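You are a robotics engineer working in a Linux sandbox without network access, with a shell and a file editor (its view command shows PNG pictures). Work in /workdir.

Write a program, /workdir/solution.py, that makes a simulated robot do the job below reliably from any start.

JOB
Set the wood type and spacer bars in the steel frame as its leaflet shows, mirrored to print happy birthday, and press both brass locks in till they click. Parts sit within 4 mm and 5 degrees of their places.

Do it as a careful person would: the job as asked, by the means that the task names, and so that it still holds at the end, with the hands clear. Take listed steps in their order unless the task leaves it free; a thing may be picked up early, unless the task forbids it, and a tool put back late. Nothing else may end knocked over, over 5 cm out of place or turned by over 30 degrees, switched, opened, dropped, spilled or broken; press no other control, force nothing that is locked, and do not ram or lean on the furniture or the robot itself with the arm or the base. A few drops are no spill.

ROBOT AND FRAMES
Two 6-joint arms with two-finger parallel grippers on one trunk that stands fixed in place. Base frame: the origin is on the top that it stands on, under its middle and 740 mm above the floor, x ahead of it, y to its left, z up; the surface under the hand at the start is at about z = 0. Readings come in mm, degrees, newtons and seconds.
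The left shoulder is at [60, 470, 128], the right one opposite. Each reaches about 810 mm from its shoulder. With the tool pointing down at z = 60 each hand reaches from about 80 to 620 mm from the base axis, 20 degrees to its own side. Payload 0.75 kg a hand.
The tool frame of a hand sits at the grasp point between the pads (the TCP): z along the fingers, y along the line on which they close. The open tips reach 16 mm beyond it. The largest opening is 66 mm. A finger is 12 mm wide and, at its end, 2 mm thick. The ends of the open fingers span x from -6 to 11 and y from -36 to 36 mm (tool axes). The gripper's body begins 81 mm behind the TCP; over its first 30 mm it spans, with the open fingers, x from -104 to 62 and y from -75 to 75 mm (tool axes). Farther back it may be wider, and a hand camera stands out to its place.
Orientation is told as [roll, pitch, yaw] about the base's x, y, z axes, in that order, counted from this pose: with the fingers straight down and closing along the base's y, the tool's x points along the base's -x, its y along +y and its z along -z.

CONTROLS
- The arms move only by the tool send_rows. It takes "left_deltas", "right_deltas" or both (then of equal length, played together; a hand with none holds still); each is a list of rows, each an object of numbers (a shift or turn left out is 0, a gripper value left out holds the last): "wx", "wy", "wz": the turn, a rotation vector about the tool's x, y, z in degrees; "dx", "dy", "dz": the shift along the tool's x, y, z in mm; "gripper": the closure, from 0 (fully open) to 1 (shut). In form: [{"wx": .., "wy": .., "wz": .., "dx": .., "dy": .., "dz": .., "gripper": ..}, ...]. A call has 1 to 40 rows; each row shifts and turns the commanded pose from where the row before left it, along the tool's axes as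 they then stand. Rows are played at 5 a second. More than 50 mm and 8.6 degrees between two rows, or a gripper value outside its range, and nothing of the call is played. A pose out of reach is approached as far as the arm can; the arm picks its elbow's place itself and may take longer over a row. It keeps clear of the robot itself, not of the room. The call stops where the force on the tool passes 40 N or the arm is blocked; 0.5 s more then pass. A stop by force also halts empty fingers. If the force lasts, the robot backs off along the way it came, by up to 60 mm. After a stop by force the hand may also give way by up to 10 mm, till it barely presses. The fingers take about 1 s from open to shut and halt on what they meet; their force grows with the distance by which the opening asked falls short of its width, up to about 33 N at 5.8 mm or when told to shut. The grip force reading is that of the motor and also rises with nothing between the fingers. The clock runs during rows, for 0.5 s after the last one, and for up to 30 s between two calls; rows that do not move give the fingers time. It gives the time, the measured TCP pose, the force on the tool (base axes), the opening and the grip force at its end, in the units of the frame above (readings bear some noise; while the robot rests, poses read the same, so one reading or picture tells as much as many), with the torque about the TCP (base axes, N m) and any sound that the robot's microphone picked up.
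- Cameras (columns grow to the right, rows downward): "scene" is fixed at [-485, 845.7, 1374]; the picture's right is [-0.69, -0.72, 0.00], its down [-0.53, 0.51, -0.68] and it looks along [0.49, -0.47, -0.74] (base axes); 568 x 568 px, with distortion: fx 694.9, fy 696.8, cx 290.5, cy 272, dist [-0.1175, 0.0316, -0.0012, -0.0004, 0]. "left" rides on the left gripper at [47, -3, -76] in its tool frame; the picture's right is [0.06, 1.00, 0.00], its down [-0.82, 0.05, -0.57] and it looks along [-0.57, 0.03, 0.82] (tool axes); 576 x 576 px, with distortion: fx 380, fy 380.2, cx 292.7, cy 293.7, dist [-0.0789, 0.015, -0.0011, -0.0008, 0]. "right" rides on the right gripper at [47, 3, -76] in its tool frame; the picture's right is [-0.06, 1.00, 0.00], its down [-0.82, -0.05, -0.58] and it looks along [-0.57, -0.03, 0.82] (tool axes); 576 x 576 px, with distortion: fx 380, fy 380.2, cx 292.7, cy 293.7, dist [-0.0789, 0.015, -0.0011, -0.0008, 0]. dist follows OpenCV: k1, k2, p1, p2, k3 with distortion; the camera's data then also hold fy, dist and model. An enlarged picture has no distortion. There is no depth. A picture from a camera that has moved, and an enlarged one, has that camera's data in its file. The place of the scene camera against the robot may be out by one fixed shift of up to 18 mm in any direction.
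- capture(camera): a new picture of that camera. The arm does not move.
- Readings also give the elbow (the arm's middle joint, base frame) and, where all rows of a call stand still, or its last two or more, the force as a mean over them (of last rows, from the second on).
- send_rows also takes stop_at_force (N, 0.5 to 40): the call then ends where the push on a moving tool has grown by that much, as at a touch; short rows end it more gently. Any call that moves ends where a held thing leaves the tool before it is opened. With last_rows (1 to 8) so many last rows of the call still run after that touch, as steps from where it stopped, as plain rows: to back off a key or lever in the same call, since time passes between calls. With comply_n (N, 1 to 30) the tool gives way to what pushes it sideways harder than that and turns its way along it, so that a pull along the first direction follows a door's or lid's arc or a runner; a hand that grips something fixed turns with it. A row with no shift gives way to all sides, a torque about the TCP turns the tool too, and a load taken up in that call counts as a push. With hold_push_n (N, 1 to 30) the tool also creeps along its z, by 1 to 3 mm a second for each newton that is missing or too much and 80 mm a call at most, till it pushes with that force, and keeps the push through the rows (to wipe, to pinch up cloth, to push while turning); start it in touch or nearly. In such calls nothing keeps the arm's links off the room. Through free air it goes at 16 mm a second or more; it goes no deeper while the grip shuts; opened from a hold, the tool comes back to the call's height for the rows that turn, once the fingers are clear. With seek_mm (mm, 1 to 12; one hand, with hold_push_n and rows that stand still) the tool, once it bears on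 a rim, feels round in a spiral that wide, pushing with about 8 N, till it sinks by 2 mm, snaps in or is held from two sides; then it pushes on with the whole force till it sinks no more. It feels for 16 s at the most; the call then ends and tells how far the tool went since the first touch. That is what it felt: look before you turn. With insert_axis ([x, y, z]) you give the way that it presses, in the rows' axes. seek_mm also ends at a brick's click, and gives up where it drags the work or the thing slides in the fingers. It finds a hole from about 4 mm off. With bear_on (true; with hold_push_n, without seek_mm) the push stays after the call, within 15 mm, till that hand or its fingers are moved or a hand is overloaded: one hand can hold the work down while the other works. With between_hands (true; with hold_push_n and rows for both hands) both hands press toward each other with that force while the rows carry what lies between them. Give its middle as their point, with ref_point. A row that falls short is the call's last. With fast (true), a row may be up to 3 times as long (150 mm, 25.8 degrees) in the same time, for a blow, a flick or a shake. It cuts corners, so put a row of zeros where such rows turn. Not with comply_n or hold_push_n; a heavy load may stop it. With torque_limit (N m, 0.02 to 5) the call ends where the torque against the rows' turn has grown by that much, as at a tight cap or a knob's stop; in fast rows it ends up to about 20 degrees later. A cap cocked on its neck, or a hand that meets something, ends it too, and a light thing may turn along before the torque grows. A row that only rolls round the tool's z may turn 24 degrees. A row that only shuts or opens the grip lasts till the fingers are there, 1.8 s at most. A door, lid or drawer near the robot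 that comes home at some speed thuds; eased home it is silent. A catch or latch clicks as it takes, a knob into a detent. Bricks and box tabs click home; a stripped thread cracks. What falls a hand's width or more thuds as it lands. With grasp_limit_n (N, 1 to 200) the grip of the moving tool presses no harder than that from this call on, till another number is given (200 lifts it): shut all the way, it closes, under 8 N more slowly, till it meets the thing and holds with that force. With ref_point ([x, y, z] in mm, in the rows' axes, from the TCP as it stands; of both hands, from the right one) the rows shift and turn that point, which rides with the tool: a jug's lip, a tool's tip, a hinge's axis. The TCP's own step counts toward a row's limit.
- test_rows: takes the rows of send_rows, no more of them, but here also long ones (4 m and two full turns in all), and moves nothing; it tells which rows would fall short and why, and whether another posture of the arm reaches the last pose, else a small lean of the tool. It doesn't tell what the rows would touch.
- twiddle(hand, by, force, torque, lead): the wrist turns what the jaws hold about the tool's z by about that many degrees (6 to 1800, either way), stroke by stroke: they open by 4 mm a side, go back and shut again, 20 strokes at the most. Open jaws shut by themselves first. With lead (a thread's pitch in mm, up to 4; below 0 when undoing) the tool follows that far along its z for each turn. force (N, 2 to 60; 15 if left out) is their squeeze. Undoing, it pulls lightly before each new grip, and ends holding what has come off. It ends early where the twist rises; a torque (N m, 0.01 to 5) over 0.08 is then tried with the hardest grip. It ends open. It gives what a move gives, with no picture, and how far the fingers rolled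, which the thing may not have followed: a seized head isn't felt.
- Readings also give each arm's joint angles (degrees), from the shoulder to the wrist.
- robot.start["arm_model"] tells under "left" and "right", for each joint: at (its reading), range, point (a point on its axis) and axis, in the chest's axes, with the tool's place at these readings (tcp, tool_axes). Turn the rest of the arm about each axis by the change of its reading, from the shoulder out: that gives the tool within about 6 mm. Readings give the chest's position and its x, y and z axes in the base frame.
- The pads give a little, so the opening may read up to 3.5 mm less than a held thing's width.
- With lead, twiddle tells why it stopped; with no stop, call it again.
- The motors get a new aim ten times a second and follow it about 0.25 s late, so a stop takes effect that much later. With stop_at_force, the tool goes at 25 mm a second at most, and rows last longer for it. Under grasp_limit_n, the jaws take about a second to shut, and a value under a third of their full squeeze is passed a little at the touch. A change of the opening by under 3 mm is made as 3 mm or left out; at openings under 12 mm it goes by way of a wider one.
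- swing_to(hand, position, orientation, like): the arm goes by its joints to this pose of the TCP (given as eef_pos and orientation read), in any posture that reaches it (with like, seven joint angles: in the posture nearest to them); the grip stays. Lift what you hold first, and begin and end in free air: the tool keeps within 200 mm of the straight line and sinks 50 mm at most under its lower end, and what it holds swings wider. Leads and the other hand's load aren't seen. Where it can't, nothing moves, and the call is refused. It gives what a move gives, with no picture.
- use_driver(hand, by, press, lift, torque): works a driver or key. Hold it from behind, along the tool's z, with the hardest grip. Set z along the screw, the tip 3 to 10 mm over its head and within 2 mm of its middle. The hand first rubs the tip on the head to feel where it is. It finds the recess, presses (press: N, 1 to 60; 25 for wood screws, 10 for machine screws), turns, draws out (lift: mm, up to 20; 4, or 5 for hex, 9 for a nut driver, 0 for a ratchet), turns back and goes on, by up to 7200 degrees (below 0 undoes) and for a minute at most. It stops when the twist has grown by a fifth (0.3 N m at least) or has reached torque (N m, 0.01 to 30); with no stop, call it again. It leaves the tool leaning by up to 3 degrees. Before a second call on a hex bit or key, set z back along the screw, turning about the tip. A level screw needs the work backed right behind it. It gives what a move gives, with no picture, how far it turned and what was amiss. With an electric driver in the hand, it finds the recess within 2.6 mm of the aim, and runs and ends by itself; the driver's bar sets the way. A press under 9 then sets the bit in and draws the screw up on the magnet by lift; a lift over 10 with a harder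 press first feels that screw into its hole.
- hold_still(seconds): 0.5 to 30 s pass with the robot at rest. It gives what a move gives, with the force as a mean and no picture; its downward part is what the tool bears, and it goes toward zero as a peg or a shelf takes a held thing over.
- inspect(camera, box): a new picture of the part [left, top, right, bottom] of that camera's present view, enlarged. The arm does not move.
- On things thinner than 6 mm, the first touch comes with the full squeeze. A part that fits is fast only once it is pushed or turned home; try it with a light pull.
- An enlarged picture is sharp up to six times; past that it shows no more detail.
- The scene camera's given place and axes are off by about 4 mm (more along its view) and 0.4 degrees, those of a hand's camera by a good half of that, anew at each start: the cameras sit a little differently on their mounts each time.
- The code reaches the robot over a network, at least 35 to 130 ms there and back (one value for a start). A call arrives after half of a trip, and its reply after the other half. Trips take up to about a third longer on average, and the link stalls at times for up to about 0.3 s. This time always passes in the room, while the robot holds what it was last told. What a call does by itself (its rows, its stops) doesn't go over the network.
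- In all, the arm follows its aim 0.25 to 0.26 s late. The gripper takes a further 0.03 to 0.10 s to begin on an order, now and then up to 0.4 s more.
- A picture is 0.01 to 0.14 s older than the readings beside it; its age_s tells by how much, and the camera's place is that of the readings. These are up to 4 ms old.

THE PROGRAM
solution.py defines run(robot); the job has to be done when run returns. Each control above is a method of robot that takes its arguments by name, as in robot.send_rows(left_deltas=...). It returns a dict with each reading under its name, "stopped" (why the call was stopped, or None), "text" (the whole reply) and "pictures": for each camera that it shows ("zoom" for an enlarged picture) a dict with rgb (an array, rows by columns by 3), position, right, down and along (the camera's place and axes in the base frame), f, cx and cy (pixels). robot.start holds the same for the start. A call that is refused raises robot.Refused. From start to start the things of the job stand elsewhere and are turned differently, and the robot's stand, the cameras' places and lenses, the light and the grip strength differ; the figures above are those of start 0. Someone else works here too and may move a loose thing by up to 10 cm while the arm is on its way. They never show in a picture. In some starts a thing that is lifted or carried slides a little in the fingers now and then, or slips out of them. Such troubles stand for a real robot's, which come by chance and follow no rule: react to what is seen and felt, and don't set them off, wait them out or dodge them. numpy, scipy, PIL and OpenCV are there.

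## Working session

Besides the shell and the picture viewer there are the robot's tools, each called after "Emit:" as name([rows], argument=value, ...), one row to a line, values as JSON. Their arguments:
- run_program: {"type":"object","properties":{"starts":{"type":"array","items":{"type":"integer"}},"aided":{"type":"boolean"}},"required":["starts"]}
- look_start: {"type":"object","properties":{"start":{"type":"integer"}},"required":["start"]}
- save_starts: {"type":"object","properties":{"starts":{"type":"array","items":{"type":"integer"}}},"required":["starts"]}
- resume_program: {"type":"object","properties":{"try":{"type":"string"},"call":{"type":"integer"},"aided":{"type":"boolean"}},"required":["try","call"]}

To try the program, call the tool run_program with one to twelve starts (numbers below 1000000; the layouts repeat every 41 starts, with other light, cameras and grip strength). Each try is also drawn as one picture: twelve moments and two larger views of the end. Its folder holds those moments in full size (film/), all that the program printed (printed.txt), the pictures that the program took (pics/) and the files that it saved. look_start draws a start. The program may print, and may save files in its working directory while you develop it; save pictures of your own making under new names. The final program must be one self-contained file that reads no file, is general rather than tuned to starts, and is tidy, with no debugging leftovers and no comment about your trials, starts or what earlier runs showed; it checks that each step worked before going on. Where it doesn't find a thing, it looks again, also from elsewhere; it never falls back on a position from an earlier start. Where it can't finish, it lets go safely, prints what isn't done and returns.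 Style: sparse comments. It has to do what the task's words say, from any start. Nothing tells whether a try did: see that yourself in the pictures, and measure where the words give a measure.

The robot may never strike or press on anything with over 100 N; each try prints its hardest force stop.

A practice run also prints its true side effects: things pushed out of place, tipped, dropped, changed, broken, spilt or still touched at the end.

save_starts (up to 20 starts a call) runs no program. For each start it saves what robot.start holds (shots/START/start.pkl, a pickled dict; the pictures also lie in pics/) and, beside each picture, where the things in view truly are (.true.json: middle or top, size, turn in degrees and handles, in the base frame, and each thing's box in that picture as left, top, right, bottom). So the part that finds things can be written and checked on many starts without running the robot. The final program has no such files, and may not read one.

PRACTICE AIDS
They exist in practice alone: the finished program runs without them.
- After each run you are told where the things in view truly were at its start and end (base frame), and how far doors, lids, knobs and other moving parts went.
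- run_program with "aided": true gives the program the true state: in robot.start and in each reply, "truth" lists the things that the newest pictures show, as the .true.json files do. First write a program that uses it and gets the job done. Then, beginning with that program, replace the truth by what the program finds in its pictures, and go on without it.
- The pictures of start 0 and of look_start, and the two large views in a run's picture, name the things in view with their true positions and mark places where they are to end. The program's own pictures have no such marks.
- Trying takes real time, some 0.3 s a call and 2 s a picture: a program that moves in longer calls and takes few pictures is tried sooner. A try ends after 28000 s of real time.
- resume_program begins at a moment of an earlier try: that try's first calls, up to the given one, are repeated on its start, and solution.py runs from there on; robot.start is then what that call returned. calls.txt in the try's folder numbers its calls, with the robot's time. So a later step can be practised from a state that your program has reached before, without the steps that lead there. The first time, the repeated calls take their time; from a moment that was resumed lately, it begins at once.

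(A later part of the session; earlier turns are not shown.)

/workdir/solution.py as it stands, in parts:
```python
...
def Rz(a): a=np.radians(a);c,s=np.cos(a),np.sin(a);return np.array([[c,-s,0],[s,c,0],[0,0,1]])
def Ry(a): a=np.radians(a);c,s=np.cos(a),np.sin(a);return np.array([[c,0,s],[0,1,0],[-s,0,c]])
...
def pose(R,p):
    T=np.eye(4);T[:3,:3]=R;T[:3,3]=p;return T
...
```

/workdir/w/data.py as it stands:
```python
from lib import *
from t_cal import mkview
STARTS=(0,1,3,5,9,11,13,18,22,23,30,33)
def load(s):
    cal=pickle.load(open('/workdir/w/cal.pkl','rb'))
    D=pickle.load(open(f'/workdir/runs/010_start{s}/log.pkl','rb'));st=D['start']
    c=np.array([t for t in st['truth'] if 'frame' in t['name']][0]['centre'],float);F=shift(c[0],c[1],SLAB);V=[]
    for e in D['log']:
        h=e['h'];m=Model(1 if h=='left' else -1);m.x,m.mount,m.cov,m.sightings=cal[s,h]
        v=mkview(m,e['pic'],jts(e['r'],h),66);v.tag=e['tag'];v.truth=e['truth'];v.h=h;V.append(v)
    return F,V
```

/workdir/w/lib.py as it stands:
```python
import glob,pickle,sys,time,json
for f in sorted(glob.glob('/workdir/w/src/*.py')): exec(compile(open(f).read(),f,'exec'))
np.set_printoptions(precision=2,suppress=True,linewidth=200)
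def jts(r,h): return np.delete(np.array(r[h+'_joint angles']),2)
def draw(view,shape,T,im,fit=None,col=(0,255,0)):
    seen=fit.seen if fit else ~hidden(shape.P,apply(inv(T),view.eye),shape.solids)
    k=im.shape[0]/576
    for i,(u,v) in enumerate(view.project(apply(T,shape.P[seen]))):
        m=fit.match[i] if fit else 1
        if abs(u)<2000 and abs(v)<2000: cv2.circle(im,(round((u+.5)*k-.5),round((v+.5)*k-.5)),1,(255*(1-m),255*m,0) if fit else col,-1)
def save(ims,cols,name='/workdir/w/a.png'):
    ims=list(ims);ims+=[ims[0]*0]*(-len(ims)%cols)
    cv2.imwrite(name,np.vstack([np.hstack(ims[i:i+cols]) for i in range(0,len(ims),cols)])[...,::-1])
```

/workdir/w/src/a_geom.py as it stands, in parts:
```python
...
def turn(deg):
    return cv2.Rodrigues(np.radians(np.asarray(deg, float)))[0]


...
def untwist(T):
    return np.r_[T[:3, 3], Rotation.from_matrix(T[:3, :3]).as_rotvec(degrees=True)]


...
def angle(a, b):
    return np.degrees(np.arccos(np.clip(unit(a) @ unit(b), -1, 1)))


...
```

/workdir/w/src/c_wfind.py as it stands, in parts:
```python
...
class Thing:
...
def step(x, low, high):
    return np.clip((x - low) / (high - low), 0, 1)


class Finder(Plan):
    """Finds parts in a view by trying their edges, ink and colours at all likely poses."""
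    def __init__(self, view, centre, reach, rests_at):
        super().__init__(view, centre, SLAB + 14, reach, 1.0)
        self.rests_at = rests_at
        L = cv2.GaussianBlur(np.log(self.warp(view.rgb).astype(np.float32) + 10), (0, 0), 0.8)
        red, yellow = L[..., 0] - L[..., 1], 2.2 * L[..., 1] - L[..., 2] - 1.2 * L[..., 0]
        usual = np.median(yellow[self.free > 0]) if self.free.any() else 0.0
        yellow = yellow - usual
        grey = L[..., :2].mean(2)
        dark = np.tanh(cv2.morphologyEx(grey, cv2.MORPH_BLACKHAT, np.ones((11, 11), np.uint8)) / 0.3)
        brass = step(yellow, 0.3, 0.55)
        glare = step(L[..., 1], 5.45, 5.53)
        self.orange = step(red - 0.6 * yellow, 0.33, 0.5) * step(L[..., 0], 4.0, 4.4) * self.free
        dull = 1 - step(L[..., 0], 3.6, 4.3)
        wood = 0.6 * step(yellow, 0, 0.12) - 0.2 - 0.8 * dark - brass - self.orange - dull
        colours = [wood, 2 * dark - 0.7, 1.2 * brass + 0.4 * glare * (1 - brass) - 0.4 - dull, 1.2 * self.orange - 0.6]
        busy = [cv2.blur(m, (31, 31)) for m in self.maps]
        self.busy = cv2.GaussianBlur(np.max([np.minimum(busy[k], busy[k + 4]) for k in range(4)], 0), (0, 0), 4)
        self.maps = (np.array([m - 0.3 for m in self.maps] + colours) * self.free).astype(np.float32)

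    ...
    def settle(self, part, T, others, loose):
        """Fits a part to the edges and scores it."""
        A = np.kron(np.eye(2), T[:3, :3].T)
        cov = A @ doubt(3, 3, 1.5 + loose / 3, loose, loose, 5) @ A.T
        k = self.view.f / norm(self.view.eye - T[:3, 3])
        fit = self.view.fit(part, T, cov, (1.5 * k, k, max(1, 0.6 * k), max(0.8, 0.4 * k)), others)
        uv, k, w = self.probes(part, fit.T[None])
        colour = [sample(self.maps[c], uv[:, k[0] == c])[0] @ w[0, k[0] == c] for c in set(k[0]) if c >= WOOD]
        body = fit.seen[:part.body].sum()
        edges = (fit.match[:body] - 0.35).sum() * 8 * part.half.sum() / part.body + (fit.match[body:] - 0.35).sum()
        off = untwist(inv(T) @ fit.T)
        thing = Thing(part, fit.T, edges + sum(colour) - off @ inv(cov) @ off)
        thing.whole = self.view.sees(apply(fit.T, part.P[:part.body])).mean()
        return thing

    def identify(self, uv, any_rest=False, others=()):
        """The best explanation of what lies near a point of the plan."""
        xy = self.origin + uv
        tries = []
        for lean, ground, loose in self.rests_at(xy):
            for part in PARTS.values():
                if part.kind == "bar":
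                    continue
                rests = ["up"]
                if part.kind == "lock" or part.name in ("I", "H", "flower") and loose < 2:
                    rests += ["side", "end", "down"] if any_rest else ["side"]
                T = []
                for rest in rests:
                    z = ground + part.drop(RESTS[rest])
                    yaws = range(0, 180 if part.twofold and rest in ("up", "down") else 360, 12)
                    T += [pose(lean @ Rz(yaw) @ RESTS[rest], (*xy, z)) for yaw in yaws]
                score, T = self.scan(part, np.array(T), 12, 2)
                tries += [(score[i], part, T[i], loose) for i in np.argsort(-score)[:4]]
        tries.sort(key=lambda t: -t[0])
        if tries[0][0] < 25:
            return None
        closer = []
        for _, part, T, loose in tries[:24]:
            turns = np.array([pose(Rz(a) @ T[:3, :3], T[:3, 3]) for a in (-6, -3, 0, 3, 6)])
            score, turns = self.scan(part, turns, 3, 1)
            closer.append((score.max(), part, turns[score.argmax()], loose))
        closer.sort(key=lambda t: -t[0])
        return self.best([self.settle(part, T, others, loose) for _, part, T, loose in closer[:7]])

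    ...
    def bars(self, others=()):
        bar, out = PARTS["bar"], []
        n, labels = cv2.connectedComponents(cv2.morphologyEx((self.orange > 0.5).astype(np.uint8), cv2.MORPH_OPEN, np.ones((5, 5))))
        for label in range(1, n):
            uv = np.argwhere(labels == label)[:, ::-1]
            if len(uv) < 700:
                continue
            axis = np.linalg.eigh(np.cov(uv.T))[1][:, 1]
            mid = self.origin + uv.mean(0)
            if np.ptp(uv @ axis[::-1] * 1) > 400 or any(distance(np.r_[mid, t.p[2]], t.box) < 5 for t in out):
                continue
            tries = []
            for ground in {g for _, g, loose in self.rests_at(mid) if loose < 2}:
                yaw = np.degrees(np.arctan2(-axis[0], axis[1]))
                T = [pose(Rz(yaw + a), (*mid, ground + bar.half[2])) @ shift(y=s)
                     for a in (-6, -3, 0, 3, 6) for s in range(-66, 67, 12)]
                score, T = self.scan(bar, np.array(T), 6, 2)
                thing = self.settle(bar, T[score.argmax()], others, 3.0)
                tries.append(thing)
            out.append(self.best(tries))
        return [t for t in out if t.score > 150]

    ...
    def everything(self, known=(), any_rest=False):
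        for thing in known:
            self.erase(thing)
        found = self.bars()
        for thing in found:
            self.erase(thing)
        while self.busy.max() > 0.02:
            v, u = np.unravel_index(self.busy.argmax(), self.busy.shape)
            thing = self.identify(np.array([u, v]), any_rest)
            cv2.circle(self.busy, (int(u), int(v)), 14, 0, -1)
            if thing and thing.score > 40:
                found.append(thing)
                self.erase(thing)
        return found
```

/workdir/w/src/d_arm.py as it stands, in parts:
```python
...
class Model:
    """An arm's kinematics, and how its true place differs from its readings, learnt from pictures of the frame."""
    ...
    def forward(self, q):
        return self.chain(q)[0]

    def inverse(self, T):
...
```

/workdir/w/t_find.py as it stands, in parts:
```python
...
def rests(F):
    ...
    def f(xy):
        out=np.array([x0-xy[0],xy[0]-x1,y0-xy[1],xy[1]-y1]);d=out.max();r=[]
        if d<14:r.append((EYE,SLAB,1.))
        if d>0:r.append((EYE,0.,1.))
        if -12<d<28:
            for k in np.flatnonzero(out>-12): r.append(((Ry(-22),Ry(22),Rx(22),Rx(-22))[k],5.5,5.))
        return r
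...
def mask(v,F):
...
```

View /workdir/w/a.png

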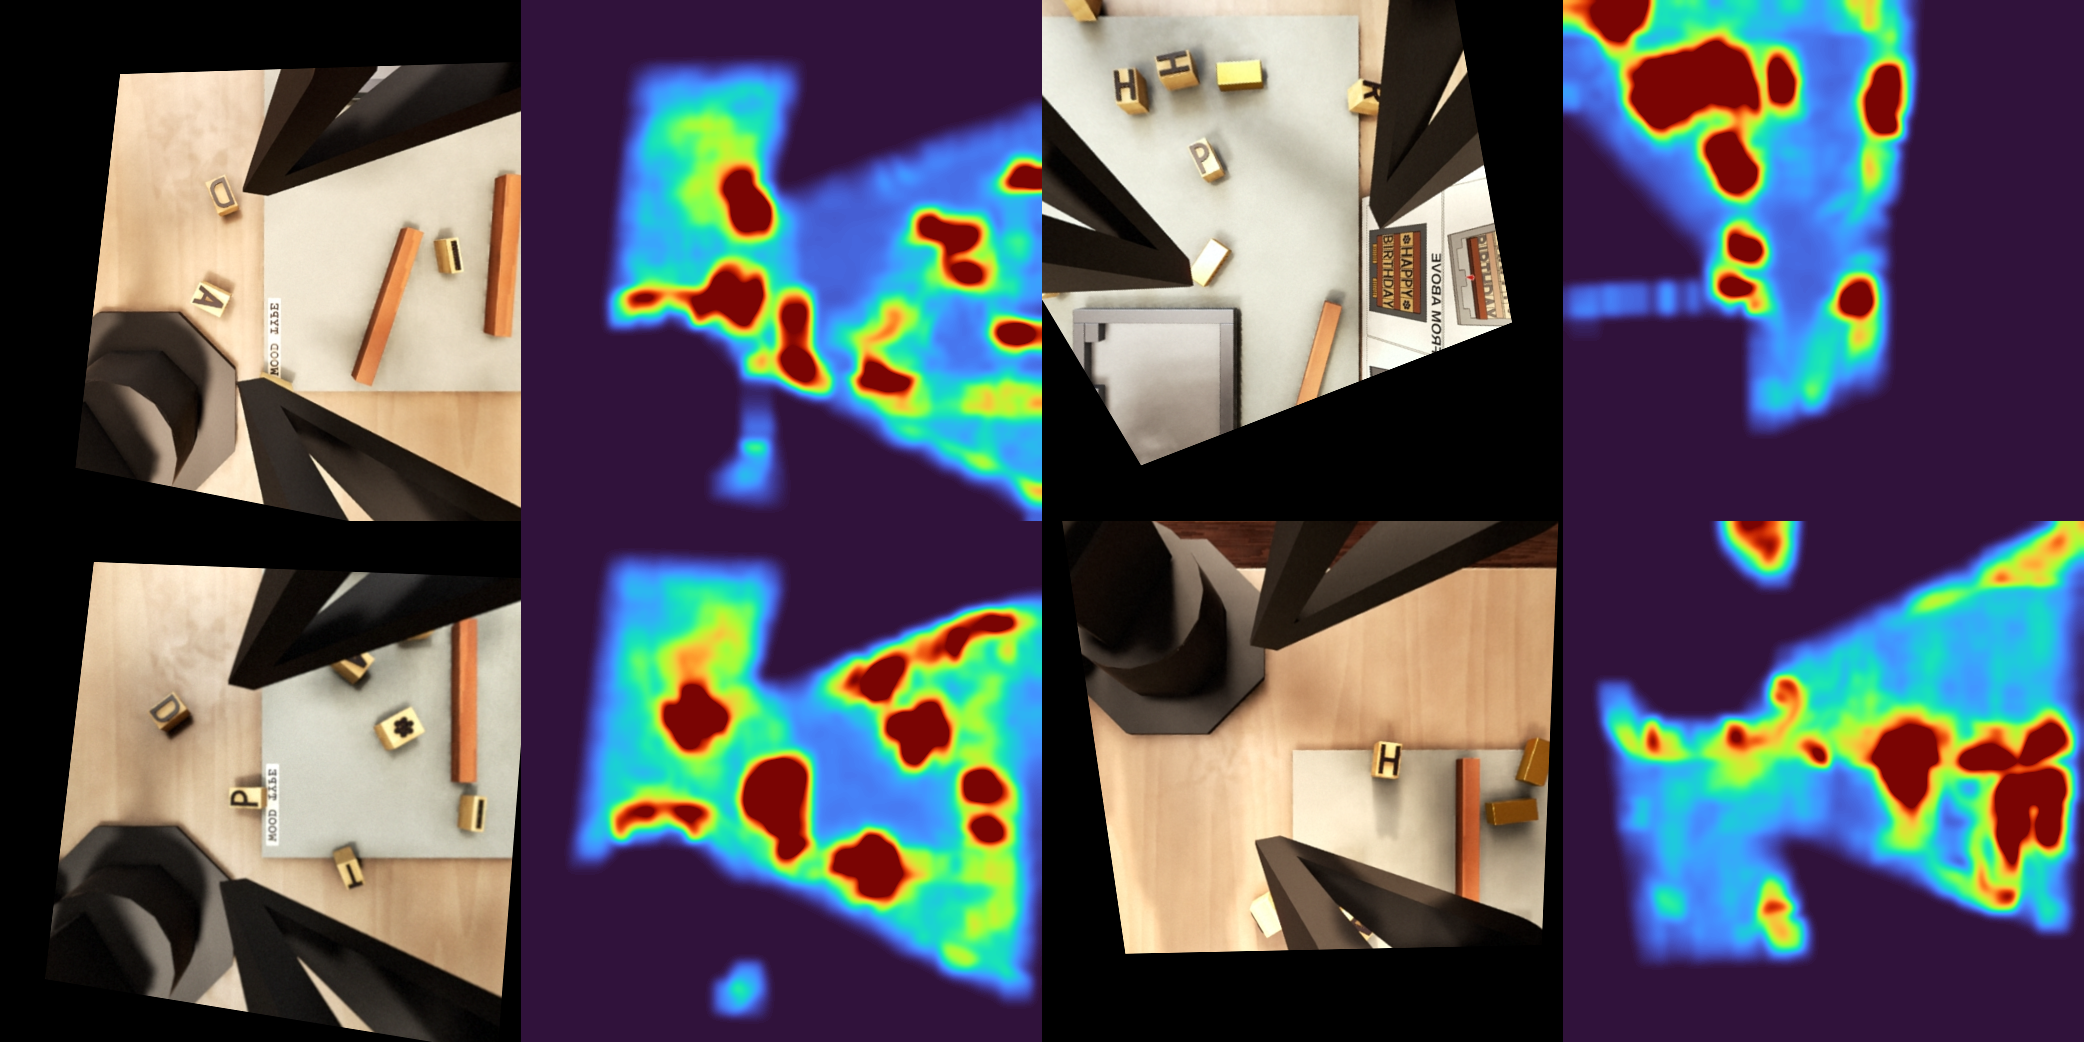

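```bash
cd /workdir/w; python3 - <<'E'
s=open('src/c_wfind.py').read()
s=s.replace('''        self.orange = step(red - 0.6 * yellow, 0.33, 0.5) * step(L[..., 0], 4.0, 4.4) * self.free
''','''        ruddy = cv2.morphologyEx((red - 0.8 * yellow) * self.free, cv2.MORPH_TOPHAT, np.ones((35, 35), np.uint8))
        self.orange = step(ruddy, 0.1, 0.22) * step(L[..., 0], 4.2, 4.6) * step(-yellow, -0.06, 0) * self.free
''')
s=s.replace('''        busy = [cv2.blur(m, (31, 31)) for m in self.maps]
        self.busy = cv2.GaussianBlur(np.max([np.minimum(busy[k], busy[k + 4]) for k in range(4)], 0), (0, 0), 4)
''','''        busy = [cv2.blur(cv2.blur(np.maximum(m - 0.25, 0), (37, 37)), (21, 21)) for m in self.maps]
        self.busy = np.max([np.sqrt(np.abs(busy[k] * busy[k + 4])) for k in range(4)], 0) * self.free
''')
s=s.replace('''                rests = ["up"]
                if part.kind == "lock" or part.name in ("I", "H", "flower") and loose < 2:
                    rests += ["side", "end", "down"] if any_rest else ["side"]
''','''                rests = ["up"]
                if part.kind == "lock":
                    rests += ["end", "side", "down"] if any_rest else ["end"]
                elif part.name in ("I", "H", "flower") and loose < 2:
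                    rests += ["side", "end", "down"] if any_rest else ["side"]
''')
s=s.replace("self.busy.max() > 0.02","self.busy.max() > 0.022").replace("np.array(T), 12, 2)","np.array(T), 14, 2)").replace("int(v)), 14, 0, -1)","int(v)), 18, 0, -1)")
s=s.replace('''            if np.ptp(uv @ axis[::-1] * 1) > 400 or any(''','''            if any(''')
s=s.replace("thing = Thing(part, fit.T, edges + sum(colour) - off @ inv(cov) @ off)","thing = Thing(part, fit.T, edges + sum(colour) - off @ inv(cov) @ off)\n        thing.quality = fit.quality")
open('src/c_wfind.py','w').write(s)
E
cat > t_eval.py <<'E'
from t_find import *
from multiprocessing import Pool
def job(s):
    F,V=load(s);out=[];t0=time.time()
    for i,v in enumerate(V):
        if v.tag!='survey':continue
        mask(v,F);f=Finder(v,v.eye[:2],260,rests(F))
        for t in f.everything(): out.append((i,t.part.name,t.T,t.score,t.lead,t.whole,t.quality,angle(v.eye-t.p,EYE[2])))
    truth={}
    for v in V:
        for t in v.truth:
            if 'block' in t['name']: truth[tuple(t['centre'])]=t
    return s,out,list(truth.values()),time.time()-t0
if __name__=='__main__':
    R=Pool(2).map(job,STARTS);pickle.dump(R,open('ev.pkl','wb'))
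E
cat > t_rep.py <<'E'
from lib import *
E=[]
for s,out,truth,dt in pickle.load(open('ev.pkl','rb')):
    used=set();line=''
    for t in truth:
        c=np.array(t['centre']);near=[k for k,o in enumerate(out) if norm(o[2][:2,3]-c[:2])<14];used|=set(near)
        name='flower' if 'flower' in t['name'] else t['name'][7].upper()
        if not near: line+=f' MISS {name}{c}';continue
        o=max((out[k] for k in near),key=lambda o:o[3]);up=o[2][2,2]>.75
        yaw=np.degrees(np.arctan2(o[2][1,0],o[2][0,0]));dy=(yaw-t['yaw']-90+180)%360-180
        if PARTS[name].twofold: dy=(dy+90)%180-90
        if t['tilt']>45:
            line+=f' lying {name}:{o[1]}{"UP!" if up else ""} {o[3]:.0f}/{o[4]:.0f}'
        elif o[1]!=name or not up or abs(dy)>10 or o[3]<110: line+=f' BAD {name}{c} t{t["tilt"]}:{o[1]} {up} dy{dy:.0f} {o[3]:.0f}/{o[4]:.0f}'
        else: E.append(np.r_[o[2][:3,3]+(0,0,1.5)-c,dy,angle(o[2][:3,2],EYE[2])-t['tilt']])
    rest=sorted((o for k,o in enumerate(out) if k not in used),key=lambda o:-o[3]);keep=[]
    for o in rest:
        if all(norm(o[2][:2,3]-k[2][:2,3])>20 for k in keep): keep.append(o)
    print(s,len(truth),'%.0fs'%dt,line,'\n    ',' '.join(f'{o[1][:3]}{"" if o[2][2,2]>.75 else "_"}:{o[3]:.0f}q{o[6]*10:.0f}' for o in keep if o[3]>55))
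E=np.array(E);print(E.mean(0),E.std(0),np.abs(E).max(0))
E
time python3 t_eval.py; python3 t_rep.py
```

```text
0 15 53s  lying A:flower 177/28 
     bar:674q8 bar:597q8 bar:517q7 loc_:273q8 loc_:225q6 bar:216q5 I:92q7 loc:73q7
1 15 62s  lying Y:I 102/0 BAD I[ 502. -135.   21.] t0:I True dy-1 103/41 
     bar:635q7 bar:588q7 bar:585q8 loc_:242q7 bar:195q6 loc_:81q3 loc_:62q8
3 15 63s  lying B:H 136/23 
     bar:708q8 bar:609q9 bar:571q8 bar:237q5 bar:234q6 loc_:219q8 loc_:143q6
5 15 58s  lying flower:flower 154/17 BAD I[490. -88.  21.] t0:I True dy0 110/6 
     bar:647q8 bar:592q8 bar:513q9 loc_:188q6 bar:186q5 loc_:137q4 I:93q7 B:67q5 P:66q4
9 15 56s  lying H:flower 136/40 
     bar:693q8 bar:571q8 bar:489q8 bar:287q4 loc_:245q7 loc_:241q6 loc_:60q7
11 15 56s  
     bar:644q8 bar:641q8 bar:624q9 loc_:239q8 loc_:147q6 loc:65q9 loc_:62q8
13 15 77s  BAD T[186. 359.  17.] t23:T True dy2 100/24 
     bar:642q8 bar:604q8 bar:566q8 bar:300q5 loc_:244q7 loc_:232q8
18 15 50s  
     bar:470q7 bar:317q7 bar:191q5 bar:189q4 loc_:184q5 loc_:172q7 bar:166q6
22 15 40s  BAD Y[213. -76.  21.] t0:Y True dy1 50/10 
     bar:672q9 bar:571q8 bar:428q7 loc_:246q8 bar:242q4 loc_:201q7 loc_:67q8
23 15 41s  lying P:I 95/1 
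     bar:714q9 bar:579q8 bar:500q6 loc_:196q7 loc_:183q6 loc:72q7 I:63q6
30 15 43s  lying Y:H 120/10 lying B:I 124/10 BAD I[403. 352.  21.] t0:I True dy0 103/41 
     bar:655q8 bar:550q8 bar:477q7 loc_:275q8 bar:267q5 loc_:236q7 P:61q4 flo_:60q5 I:55q5
33 15 47s  lying P:H 114/16 lying R:H 144/24 
     bar:737q9 bar:624q8 bar:577q8 loc_:240q8 loc_:240q7 bar:171q6 loc:82q7 flo_:64q6 loc_:57q8 flo_:56q5
[ 0.52  0.22 -0.49  0.03  0.54] [1.6  1.36 1.36 0.94 0.59] [5.24 6.17 9.8  5.31 3.14]
real	5m40.249s
user	10m40.991s
sys	0m2.264s
```

```bash
cd /workdir/w
cat >> src/d_arm.py <<'E'


class Arm(Model):
    """Moves an arm. Friction leaves each joint short of its aim, so aims lead by that much."""

    PLAY = np.array([0.35, 0.7, 0.6, 0.3, 0.3, 0.3])
    DROOP = np.array([0.07, -0.25, 0.4, 0.1, -0.3, -0.1])

    def __init__(self, robot, name):
        super().__init__(1 if name == "left" else -1)
        self.robot, self.name = robot, name
        self.read(robot.start)
        self.aim = self.forward(self.q)
        self.lead = np.zeros(6)

    def read(self, reply):
        self.reply = reply
        self.q = np.delete(np.array(reply[self.name + "_joint angles"], float), 2)
        self.opening = reply[self.name + "_opening"]

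    def send(self, qs, opening=None, still=2, **options):
        rows = []
        for q in qs:
            T = self.forward(q)
            rows.append(dict(zip(("dx", "dy", "dz", "wx", "wy", "wz"), untwist(inv(self.aim) @ T).tolist())))
            self.aim = T
        rows += [dict(dx=0.0) for _ in range(still)]
        if opening is not None:
            rows[0]["gripper"] = float(np.clip(1 - opening / 66, 0, 1))
        for i in range(0, len(rows), 40):
            self.read(self.robot.send_rows(**{self.name + "_deltas": rows[i:i + 40]}, **options))
E
cat > build.py <<'E'
import glob,sys
s=''.join(open(f).read() for f in sorted(glob.glob('/workdir/w/src/*.py')))
for f in sys.argv[1:]: s+='\n'+open(f).read()
open('/workdir/solution.py','w').write(s)
E
cat > x1.py <<'E'
import pickle
np.set_printoptions(precision=2,suppress=True,linewidth=200)
def run(robot):
    L,R=Arm(robot,'left'),Arm(robot,'right');log=[]
    def jgo(A,T,**kw):
        q0=A.inverse(A.aim);q1=A.inverse(T);n=int(np.abs(q1-q0).sum()/6)+1
        A.send([q0+(q1-q0)*(i+1)/n for i in range(n)],**kw)
    def say(A,tag): 
        r=A.reply;print(tag,'t',r['t'],'aim',A.aim[:3,3],'pos',r[A.name+'_eef_pos'],'F',r[A.name+'_wrist_force'],'op',A.opening,r['stopped'])
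    c=np.array(robot.start['truth'][0]['centre'],float)
    rng=np.random.default_rng(0)
    jgo(R,pose(DOWN,(280,-330,220)))
    for yaw,tilt,p in((90,25,c+(0,0,100)),(0,0,np.array([200,280,120.])),(-60,20,np.array([430,300,120.]))):
        T0=pose(Rz(yaw)@Ry(tilt)@DOWN,p);jgo(L,T0);T=T0
        for i in range(40 if yaw==90 else 14):
            size=rng.choice([1,2,5,12]);T=pose(turn(rng.normal(size=3)*size*.1)@T[:3,:3],.8*T[:3,3]+.2*p+rng.normal(size=3)*size) if size>2 else pose(T[:3,:3],T[:3,3]+rng.normal(size=3)*size)
            q0=L.q.copy();c0=L.inverse(L.aim);q1=L.inverse(T);n=int(norm(T[:3,3]-L.forward(q0)[:3,3])/6)+1
            lead=np.where(np.abs(q1-q0)>.05,np.sign(q1-q0),0)
            qs=[q0+(q1-q0)*(k+1)/n+L.DROOP+L.PLAY*lead for k in range(n)]
            L.send(qs,still=int(rng.choice([1,2,4])));log.append((q0,c0,q1,qs[-1],L.q.copy(),L.reply['t'],n))
    pickle.dump(log,open('play.pkl','wb'))
    jgo(L,pose(Rz(90)@Ry(25)@DOWN,c+(0,0,100)),opening=0);say(L,'above')
    def line(p,step=10,**kw):
        a=L.aim.copy();n=int(norm(p-a[:3,3])/step)+1
        L.send([L.inverse(pose(a[:3,:3],a[:3,3]+(p-a[:3,3])*(k+1)/n)) for k in range(n)],**kw)
    line(c+(0,0,-5),stop_at_force=10);say(L,'stopped?');print(L.reply['text'][:700])
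    L.read(robot.send_rows(left_deltas=[dict(dx=0)]*3));say(L,'still')
    L.read(robot.send_rows(left_deltas=[dict(dz=-20)]+[dict(dx=0)]*3));say(L,'back20')
    T=pose(Rz(90)@Ry(25)@DOWN,c+(0,0,50))
    L.read(robot.swing_to(hand='left',position=T[:3,3].tolist(),orientation=Rotation.from_matrix(T[:3,:3]@DOWN).as_euler('xyz',degrees=True).tolist()));L.aim=T;say(L,'swing');print(L.reply['text'][:300])
    L.send([],still=3);say(L,'still')
    for z in(30,20,15,10,5,0,-5,-10):
        line(c+(0,0,z));say(L,'down')
    line(c+(0,0,11));say(L,'up')
    for x in(40,55,60,65,70,75,80,90,100):
        line(c+(x,0,11));say(L,'fwd')
    line(c+(40,0,15));line(c+(40,0,100));say(L,'out')
    for o in(40,34,39,20,17,22,13,18,66):
        L.send([],opening=o,still=3);print(o,L.opening,L.reply['t'])
    print(robot.test_rows(left_deltas=[dict(dx=900)]))
E
python3 build.py x1.py
```

```text
(no output)
```

Emit:
run_program(starts=[0], aided=true)

```text
start 0: the program ran to its end; ended at 194 s after 110 calls; force stops 0; side effects: none; picture: runs/011_start0/film.png
truly, at the start (base frame, mm): steel type frame middle [325.0, 0.0, 17.0], turned -90.0 degrees; flower block middle [470.0, -24.0, 21.0], turned 157.0 degrees; letter h block middle [214.0, -128.0, 21.0], turned -82.0 degrees; letter a block middle [279.0, 426.0, 12.0], turned -93.0 degrees; letter p block middle [479.0, -337.0, 21.0], turned 104.0 degrees; letter p block middle [295.0, -131.0, 21.0], turned 142.0 degrees; letter y block middle [196.0, -232.0, 21.0], turned 42.0 degrees; flower block middle [482.0, 107.0, 21.0], turned -151.0 degrees; letter b block middle [247.0, -213.0, 21.0], turned -87.0 degrees; letter i block middle [330.0, 380.0, 21.0], turned -34.0 degrees; letter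 r block middle [439.0, -222.0, 21.0], turned 151.0 degrees; letter t block middle [155.0, 201.0, 12.0], turned -92.0 degrees; letter h block middle [493.0, 41.0, 21.0], turned 61.0 degrees; letter d block middle [136.0, 304.0, 12.0], turned -80.0 degrees; letter a block middle [124.0, -134.0, 12.0], turned 67.0 degrees; letter y block middle [378.0, 390.0, 21.0], turned 46.0 degrees
truly, at the end (base frame, mm): steel type frame middle [333.0, -5.0, 17.0], turned -92.0 degrees; flower block middle [470.0, -24.0, 21.0], turned 157.0 degrees; letter h block middle [214.0, -128.0, 21.0], turned -82.0 degrees; letter a block middle [279.0, 426.0, 12.0], turned -93.0 degrees; letter p block middle [479.0, -337.0, 21.0], turned 104.0 degrees; letter p block middle [295.0, -131.0, 21.0], turned 142.0 degrees; letter y block middle [196.0, -232.0, 21.0], turned 42.0 degrees; flower block middle [482.0, 107.0, 21.0], turned -151.0 degrees; letter b block middle [247.0, -213.0, 21.0], turned -87.0 degrees; letter i block middle [330.0, 380.0, 21.0], turned -34.0 degrees; letter r block middle [439.0, -222.0, 21.0], turned 151.0 degrees; letter t block middle [155.0, 201.0, 12.0], turned -92.0 degrees; letter h block middle [493.0, 41.0, 21.0], turned 61.0 degrees; letter d block middle [136.0, 304.0, 12.0], turned -80.0 degrees; letter a block middle [124.0, -134.0, 12.0], turned 67.0 degrees; letter y block middle [378.0, 390.0, 21.0], turned 46.0 degrees
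8.0 mm and 0.0 degrees; no clear posture reaches the last pose from here)', 'left hand would fall short': 'row 1 (row 1: the arm is stretched; short by 798.0 mm and 0.0 degrees; no clear posture reaches the last pose from here)', 'truth': [{'name': 'steel type frame', 'centre': [333.0, -5.0, 17.0], 'size': [192.0, 161.0, 15.0], 'yaw': -92.0, 'tilt': 0, 'foot_top_z': [9.0, 24.0]}, {'name': 'flower block', 'centre': [470.0, -24.0, 21.0], 'size': [28.0, 34.0, 23.0], 'yaw': 157.0, 'tilt': 0, 'foot_top_z': [9.0, 32.0]}, {'name': 'letter h block', 'centre': [214.0, -128.0, 21.0], 'size': [22.0, 34.0, 23.0], 'yaw': -82.0, 'tilt': 0, 'foot_top_z': [9.0, 32.0]}, {'name': 'letter a block', 'centre': [279.0, 426.0, 12.0], 'size': [24.0, 34.0, 23.0], 'yaw': -93.0, 'tilt': 90, 'foot_top_z': [0.0, 24.0]}, {'name': 'letter p block', 'centre': [479.0, -337.0, 21.0], 'size': [20.0, 34.0, 23.0], 'yaw': 104.0, 'tilt': 0, 'foot_top_z': [9.0, 32.0]}, {'name': 'letter p block', 'centre': [295.0, -131.0, 21.0], 'size': [20.0, 34.0, 23.0], 'yaw': 142.0, 'tilt': 0, 'foot_top_z': [9.0, 32.0]}, {'name': 'letter y block', 'centre': [196.0, -232.0, 21.0], 'size': [20.0, 34.0, 23.0], 'yaw': 42.0, 'tilt': 0, 'foot_top_z': [9.0, 32.0]}, {'name': 'flower block', 'centre': [482.0, 107.0, 21.0], 'size': [28.0, 34.0, 23.0], 'yaw': -151.0, 'tilt': 0, 'foot_top_z': [9.0, 32.0]}, {'name': 'letter b block', 'centre': [247.0, -213.0, 21.0], 'size': [21.0, 34.0, 23.0], 'yaw': -87.0, 'tilt': 0, 'foot_top_z': [9.0, 32.0]}, {'name': 'letter i block', 'centre': [330.0, 380.0, 21.0], 'size': [12.0, 34.0, 23.0], 'yaw': -34.0, 'tilt': 0, 'foot_top_z': [9.0, 32.0]}, {'name': 'letter r block', 'centre': [439.0, -222.0, 21.0], 'size': [22.0, 34.0, 23.0], 'yaw': 151.0, 'tilt': 0, 'foot_top_z': [9.0, 32.0]}, {'name': 'letter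 t block', 'centre': [155.0, 201.0, 12.0], 'size': [19.0, 34.0, 23.0], 'yaw': -92.0, 'tilt': 0, 'foot_top_z': [0.0, 23.0]}, {'name': 'letter h block', 'centre': [493.0, 41.0, 21.0], 'size': [22.0, 34.0, 23.0], 'yaw': 61.0, 'tilt': 0, 'foot_top_z': [9.0, 32.0]}, {'name': 'letter d block', 'centre': [136.0, 304.0, 12.0], 'size': [22.0, 34.0, 23.0], 'yaw': -80.0, 'tilt': 0, 'foot_top_z': [0.0, 23.0]}, {'name': 'letter a block', 'centre': [124.0, -134.0, 12.0], 'size': [24.0, 34.0, 23.0], 'yaw': 67.0, 'tilt': 0, 'foot_top_z': [0.0, 23.0]}, {'name': 'letter y block', 'centre': [378.0, 390.0, 21.0], 'size': [20.0, 34.0, 23.0], 'yaw': 46.0, 'tilt': 0, 'foot_top_z': [9.0, 32.0]}], 'pictures': {}}
```

```bash
cd /workdir; cut -c1-420 runs/011_start0/printed.txt; cat > w/t_play.py <<'E'
from lib import *
L=pickle.load(open('../runs/011_start0/play.pkl','rb'));m=Model(1)
E=np.array([l[4]-l[2] for l in L]);d=np.array([l[2]-l[0] for l in L]);lag=np.array([l[3]-l[4] for l in L])
P=np.array([untwist(inv(m.forward(l[2]))@m.forward(l[4])) for l in L]);W=np.array([m.forward(l[4])[:3,3]-m.forward(l[2])[:3,3] for l in L])
print('rms joints',np.sqrt((E**2).mean(0)),'world',W[:40].mean(0),W[:40].std(0),W[40:].std(0),'rot',P[:,3:].std(0))
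for j in range(6):
    o=np.argsort(d[:40,j]);print(j,' '.join('%.2f:%.2f'%(d[i,j],lag[i,j]) for i in o))
    print('   ',[(round(lag[a:b,j][d[a:b,j]>.15].mean(),2),round(lag[a:b,j][d[a:b,j]<-.15].mean(),2)) for a,b in((0,40),(40,54),(54,68))])
E
cd w; python3 t_play.py | sed 's/np.float64//g'
```

```text
above t 143.0 aim [325.   0. 117.] pos [327.7, 1.9, 121.3] F [-0.2, 1.7, 0.0] op 0.0 None
stopped? t 148.2 aim [325.   0.  12.] pos [330.9, -3.1, 23.5] F [0.0, 1.5, 6.5] op 0.0 None
t: 148.2
left_eef_pos: [330.9, -3.1, 23.5]
left_orientation: [-0.8, 25.9, 90.0]
left_wrist_force: [0.0, 1.5, 6.5]
left_mean force: [-0.08, 1.83, 5.92]
left_torque: [0.05, 0.05, 0.02]
left_opening: 0.0
left_grip_force: 23.0
left_joint angles: [55.2, 31.9, 0.0, 87.7, 21.7, 40.2, 131.1]
left_elbow: [178.9, 297.8, 351.1]
right_eef_pos: [279.1, -329.3, 220.4]
right_orientation: [0.4, -0.3, -0.2]
right_wrist_force: [0.5, 0.1, -0.7]
right_mean force: [-0.02, 0.07, 0.03]
right_torque: [-0.02, -0.01, 0.01]
right_opening: 66.0
right_grip_force: 0.0
right_joint angles: [32.6, -18.9, 0.0, 111.1, 0.2, 87.5, 32.7]
right_elbow: [25.0, -492.0, 430.9]
left joints allow a turn about the tool's z of: [300.0, -
still t 149.4 aim [325.   0.  12.] pos [330.9, -3.2, 23.5] F [0.3, 2.0, 7.3] op 0.0 None
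back20 t 150.7 aim [325.   0.  12.] pos [323.9, 6.0, 23.9] F [2.8, -3.1, -1.5] op 0.0 None
swing t 151.6 aim [325.   0.  67.] pos [323.5, 8.1, 43.6] F [0.4, -0.8, -1.6] op 0.0 None
t: 151.6
left_eef_pos: [323.5, 8.1, 43.6]
left_orientation: [1.3, 22.8, 90.8]
left_wrist_force: [0.4, -0.8, -1.6]
left_torque: [0.0, -0.04, -0.04]
left_opening: 0.0
left_grip_force: 23.1
left_joint angles: [55.2, 29.4, 0.0, 86.9, 18.8, 46.8, 134.8]
left_elbow: [172.9, 307.1, 359.9]
right_eef_pos: [2
still t 152.8 aim [325.   0.  67.] pos [323.3, 8.0, 44.0] F [0.4, -0.7, -1.1] op 0.0 None
down t 154.3 aim [325.   0.  47.] pos [326.2, 4.1, 41.5] F [-0.6, 0.5, 0.9] op 0.0 None
down t 155.5 aim [325.  -0.  37.] pos [326.3, 3.7, 32.8] F [0.3, -0.5, 1.6] op 0.0 None
down t 156.7 aim [325.  -0.  32.] pos [326.6, 3.0, 27.5] F [0.6, -0.3, 1.1] op 0.0 None
down t 157.8 aim [325.  -0.  27.] pos [326.3, 3.0, 23.5] F [0.5, 1.5, 5.1] op 0.0 None
down t 159.0 aim [325.  -0.  22.] pos [327.1, 1.7, 23.6] F [-1.0, 3.1, 8.0] op 0.0 None
down t 160.2 aim [325.  -0.  17.] pos [327.5, 0.2, 23.5] F [-0.6, 3.5, 12.9] op 0.0 None
down t 161.3 aim [325.  -0.  12.] pos [328.3, -1.1, 23.5] F [-3.1, 6.2, 16.3] op 0.0 None
down t 162.5 aim [325.  -0.   7.] pos [329.0, -2.7, 23.3] F [-3.2, 7.3, 17.8] op 0.0 None
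up t 164.1 aim [325.   0.  28.] pos [327.6, -0.2, 23.7] F [1.4, -1.2, 4.7] op 0.0 None
fwd t 166.0 aim [365.  -0.  28.] pos [349.2, -4.9, 23.6] F [-3.1, 0.9, 4.4] op 0.0 None
fwd t 167.4 aim [380.  -0.  28.] pos [364.8, -6.0, 23.5] F [-4.3, 1.3, 6.0] op 0.0 None
fwd t 168.5 aim [385.   0.  28.] pos [371.1, -4.9, 23.7] F [-4.3, 1.9, 4.7] op 0.0 None
fwd t 169.7 aim [390.  -0.  28.] pos [376.5, -5.3, 23.6] F [-4.4, 2.0, 4.7] op 0.0 None
fwd t 170.9 aim [395.  -0.  28.] pos [381.2, -5.5, 23.8] F [-4.7, 2.3, 4.9] op 0.0 None
fwd t 172.1 aim [400.  -0.  28.] pos [384.9, -5.0, 23.7] F [-5.8, 3.5, 5.6] op 0.0 None
fwd t 173.2 aim [405.   0.  28.] pos [385.1, -5.0, 23.7] F [-10.7, 9.5, 8.3] op 0.0 None
fwd t 174.4 aim [415.   0.  28.] pos [388.3, -8.1, 24.0] F [-14.2, 11.0, 11.3] op 0.0 None
fwd t 175.7 aim [425.   0.  28.] pos [392.8, -12.0, 24.0] F [-16.7, 12.8, 12.5] op 0.0 None
out t 180.9 aim [365.  -0. 117.] pos [362.9, 4.2, 93.3] F [0.9, -0.9, -0.6] op 0.0 None
40 40.0 182.6
34 34.0 183.8
39 39.1 185.2
20 20.0 186.7
17 17.0 187.9
22 22.1 189.2
13 13.1 190.6
18 17.9 192.0
66 66.0 193.7
{'stopped': None, 'text': 'left hand would fall short: row 1 (row 1: the arm is stretched; short by 798.0 mm and 0.0 degrees; no clear posture reaches the last pose from here)', 'left hand would fall short': 'row 1 (row 1: the arm is stretched; short by 798.0 mm and 0.0 degrees; no clear posture reaches the last pose from here)', 'truth': [{'name': 'steel type frame', 'centre': [333.0, -5.0, 17.0], 'size': [192.0, 16
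rms joints [0.17 0.3  0.43 0.32 0.37 0.24] world [-0.94  0.37 -1.38] [1.04 1.   1.58] [0.97 1.33 1.73] rot [0.31 0.25 0.18]
0 -1.86:-0.34 -1.55:-0.43 -1.28:-0.56 -1.01:-0.39 -0.95:-0.63 -0.92:-0.30 -0.78:-0.56 -0.71:-0.19 -0.64:-0.32 -0.52:-0.30 -0.40:-0.38 -0.31:-0.29 -0.23:-0.31 -0.22:-0.50 -0.15:-0.23 -0.14:-0.42 -0.09:-0.37 -0.08:-0.36 -0.05:0.02 -0.04:-0.07 -0.01:0.06 -0.00:-0.03 0.01:0.08 0.04:0.11 0.07:0.49 0.22:0.04 0.32:0.24 0.34:0.26 0.37:0.19 0.41:0.23 0.49:0.21 0.51:0.33 0.53:0.15 0.59:0.21 0.67:0.19 0.90:0.32 1.45:0.47 1.68:0.30 1.73:0.35 1.79:0.31
    [((0.25), (-0.38)), ((0.15), (-0.46)), ((0.46), (-0.22))]
1 -4.49:-0.94 -4.08:-0.83 -3.62:-0.97 -2.76:-0.91 -2.75:-1.00 -1.69:-0.84 -1.22:-1.17 -0.89:-0.74 -0.61:-0.96 -0.55:-0.90 -0.47:-0.92 -0.42:-1.17 -0.34:-0.79 -0.34:-1.09 -0.29:-0.84 -0.22:-0.87 -0.17:-0.72 -0.15:-1.00 -0.00:-0.25 0.01:-0.24 0.02:-0.23 0.05:-0.20 0.10:0.35 0.14:0.19 0.16:0.21 0.24:0.49 0.29:0.44 0.38:0.63 0.45:0.50 0.49:0.54 0.58:0.73 0.78:0.53 0.86:0.61 1.64:0.59 1.68:0.63 1.81:0.56 2.56:0.61 3.73:0.48 4.49:0.34 4.95:0.30
    [((0.51), (-0.92)), ((0.67), (0.01)), ((0.33), (-0.94))]
2 -7.84:-0.24 -6.52:-0.22 -3.29:-0.49 -3.19:-0.69 -2.59:-0.69 -2.08:-0.48 -1.92:-0.52 -1.76:-0.56 -1.63:-0.33 -1.09:-0.39 -0.96:-0.46 -0.73:-0.23 -0.65:0.25 -0.57:-0.67 -0.55:-0.05 -0.38:-0.28 -0.35:-0.45 -0.34:-0.44 -0.29:-0.09 -0.26:-0.06 -0.26:-0.26 -0.25:-0.05 -0.22:-0.32 -0.14:-0.24 -0.05:-0.25 -0.05:0.25 0.15:0.25 0.15:0.95 0.23:0.43 0.31:0.21 0.42:0.32 0.58:0.28 0.66:0.66 1.02:0.52 1.16:0.46 1.67:0.37 3.68:0.58 4.97:0.57 5.23:0.33 5.37:0.37
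    [((0.47), (-0.34)), ((0.27), (-0.55)), ((0.53), (-0.2))]
3 -2.52:0.08 -2.34:-0.44 -2.00:0.50 -1.33:-0.13 -1.25:0.15 -1.17:0.23 -1.06:0.14 -0.86:0.14 -0.60:0.20 -0.56:0.24 -0.47:0.13 -0.34:0.26 -0.32:0.28 -0.27:0.03 -0.14:0.06 -0.06:0.14 -0.04:0.06 -0.01:0.29 0.06:0.46 0.07:0.47 0.08:0.48 0.18:0.48 0.19:0.39 0.29:0.29 0.29:0.19 0.30:0.20 0.31:0.61 0.33:0.23 0.36:0.76 0.40:0.50 0.41:0.11 0.45:0.25 0.53:0.43 0.67:0.07 0.72:0.32 0.78:0.78 1.66:0.16 1.89:0.49 2.48:0.68 4.74:0.54
    [((0.39), (0.13)), ((0.3), (0.05)), ((-0.43), (-0.59))]
4 -5.40:-0.10 -2.15:-0.25 -1.39:-0.09 -1.22:-0.12 -1.12:-0.22 -1.02:-0.62 -0.97:0.13 -0.53:-0.13 -0.41:-0.11 -0.40:0.20 -0.39:-0.19 -0.14:-0.24 -0.12:-0.12 -0.08:-0.28 -0.03:0.07 0.02:-0.38 0.02:-0.38 0.03:0.13 0.03:-0.07 0.21:-0.19 0.26:-0.04 0.36:0.06 0.38:-0.52 0.38:-0.02 0.40:-0.00 0.41:0.21 0.50:0.00 0.64:0.14 0.65:-0.15 0.71:0.01 0.88:0.38 0.91:-0.39 0.98:0.08 1.67:0.17 1.81:-0.19 2.12:0.02 2.34:-0.26 2.39:0.09 3.00:0.10 3.89:0.29
    [((-0.01), (-0.14)), ((0.29), (0.27)), ((0.13), (-0.19))]
5 -5.53:-0.53 -4.92:-0.82 -3.54:-0.04 -1.51:-0.21 -1.19:-0.69 -1.17:-0.47 -0.69:-0.29 -0.51:-0.61 -0.47:0.03 -0.44:0.26 -0.39:-0.39 -0.35:-0.55 -0.27:-0.07 -0.23:-0.23 -0.21:-0.21 -0.13:-0.23 -0.09:-0.49 -0.09:-0.29 -0.08:-0.28 -0.05:-0.15 0.03:0.13 0.06:0.26 0.21:-0.09 0.21:0.31 0.33:0.13 0.33:0.23 0.42:0.12 0.44:0.24 0.77:0.17 0.99:0.19 1.31:0.71 1.45:0.25 1.51:0.41 1.92:0.02 1.99:0.29 2.19:0.19 2.42:-0.08 3.48:0.48 3.93:0.43 4.13:0.33
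    [((0.24), (-0.32)), ((0.08), (-0.41)), ((0.38), (-0.1))]
```

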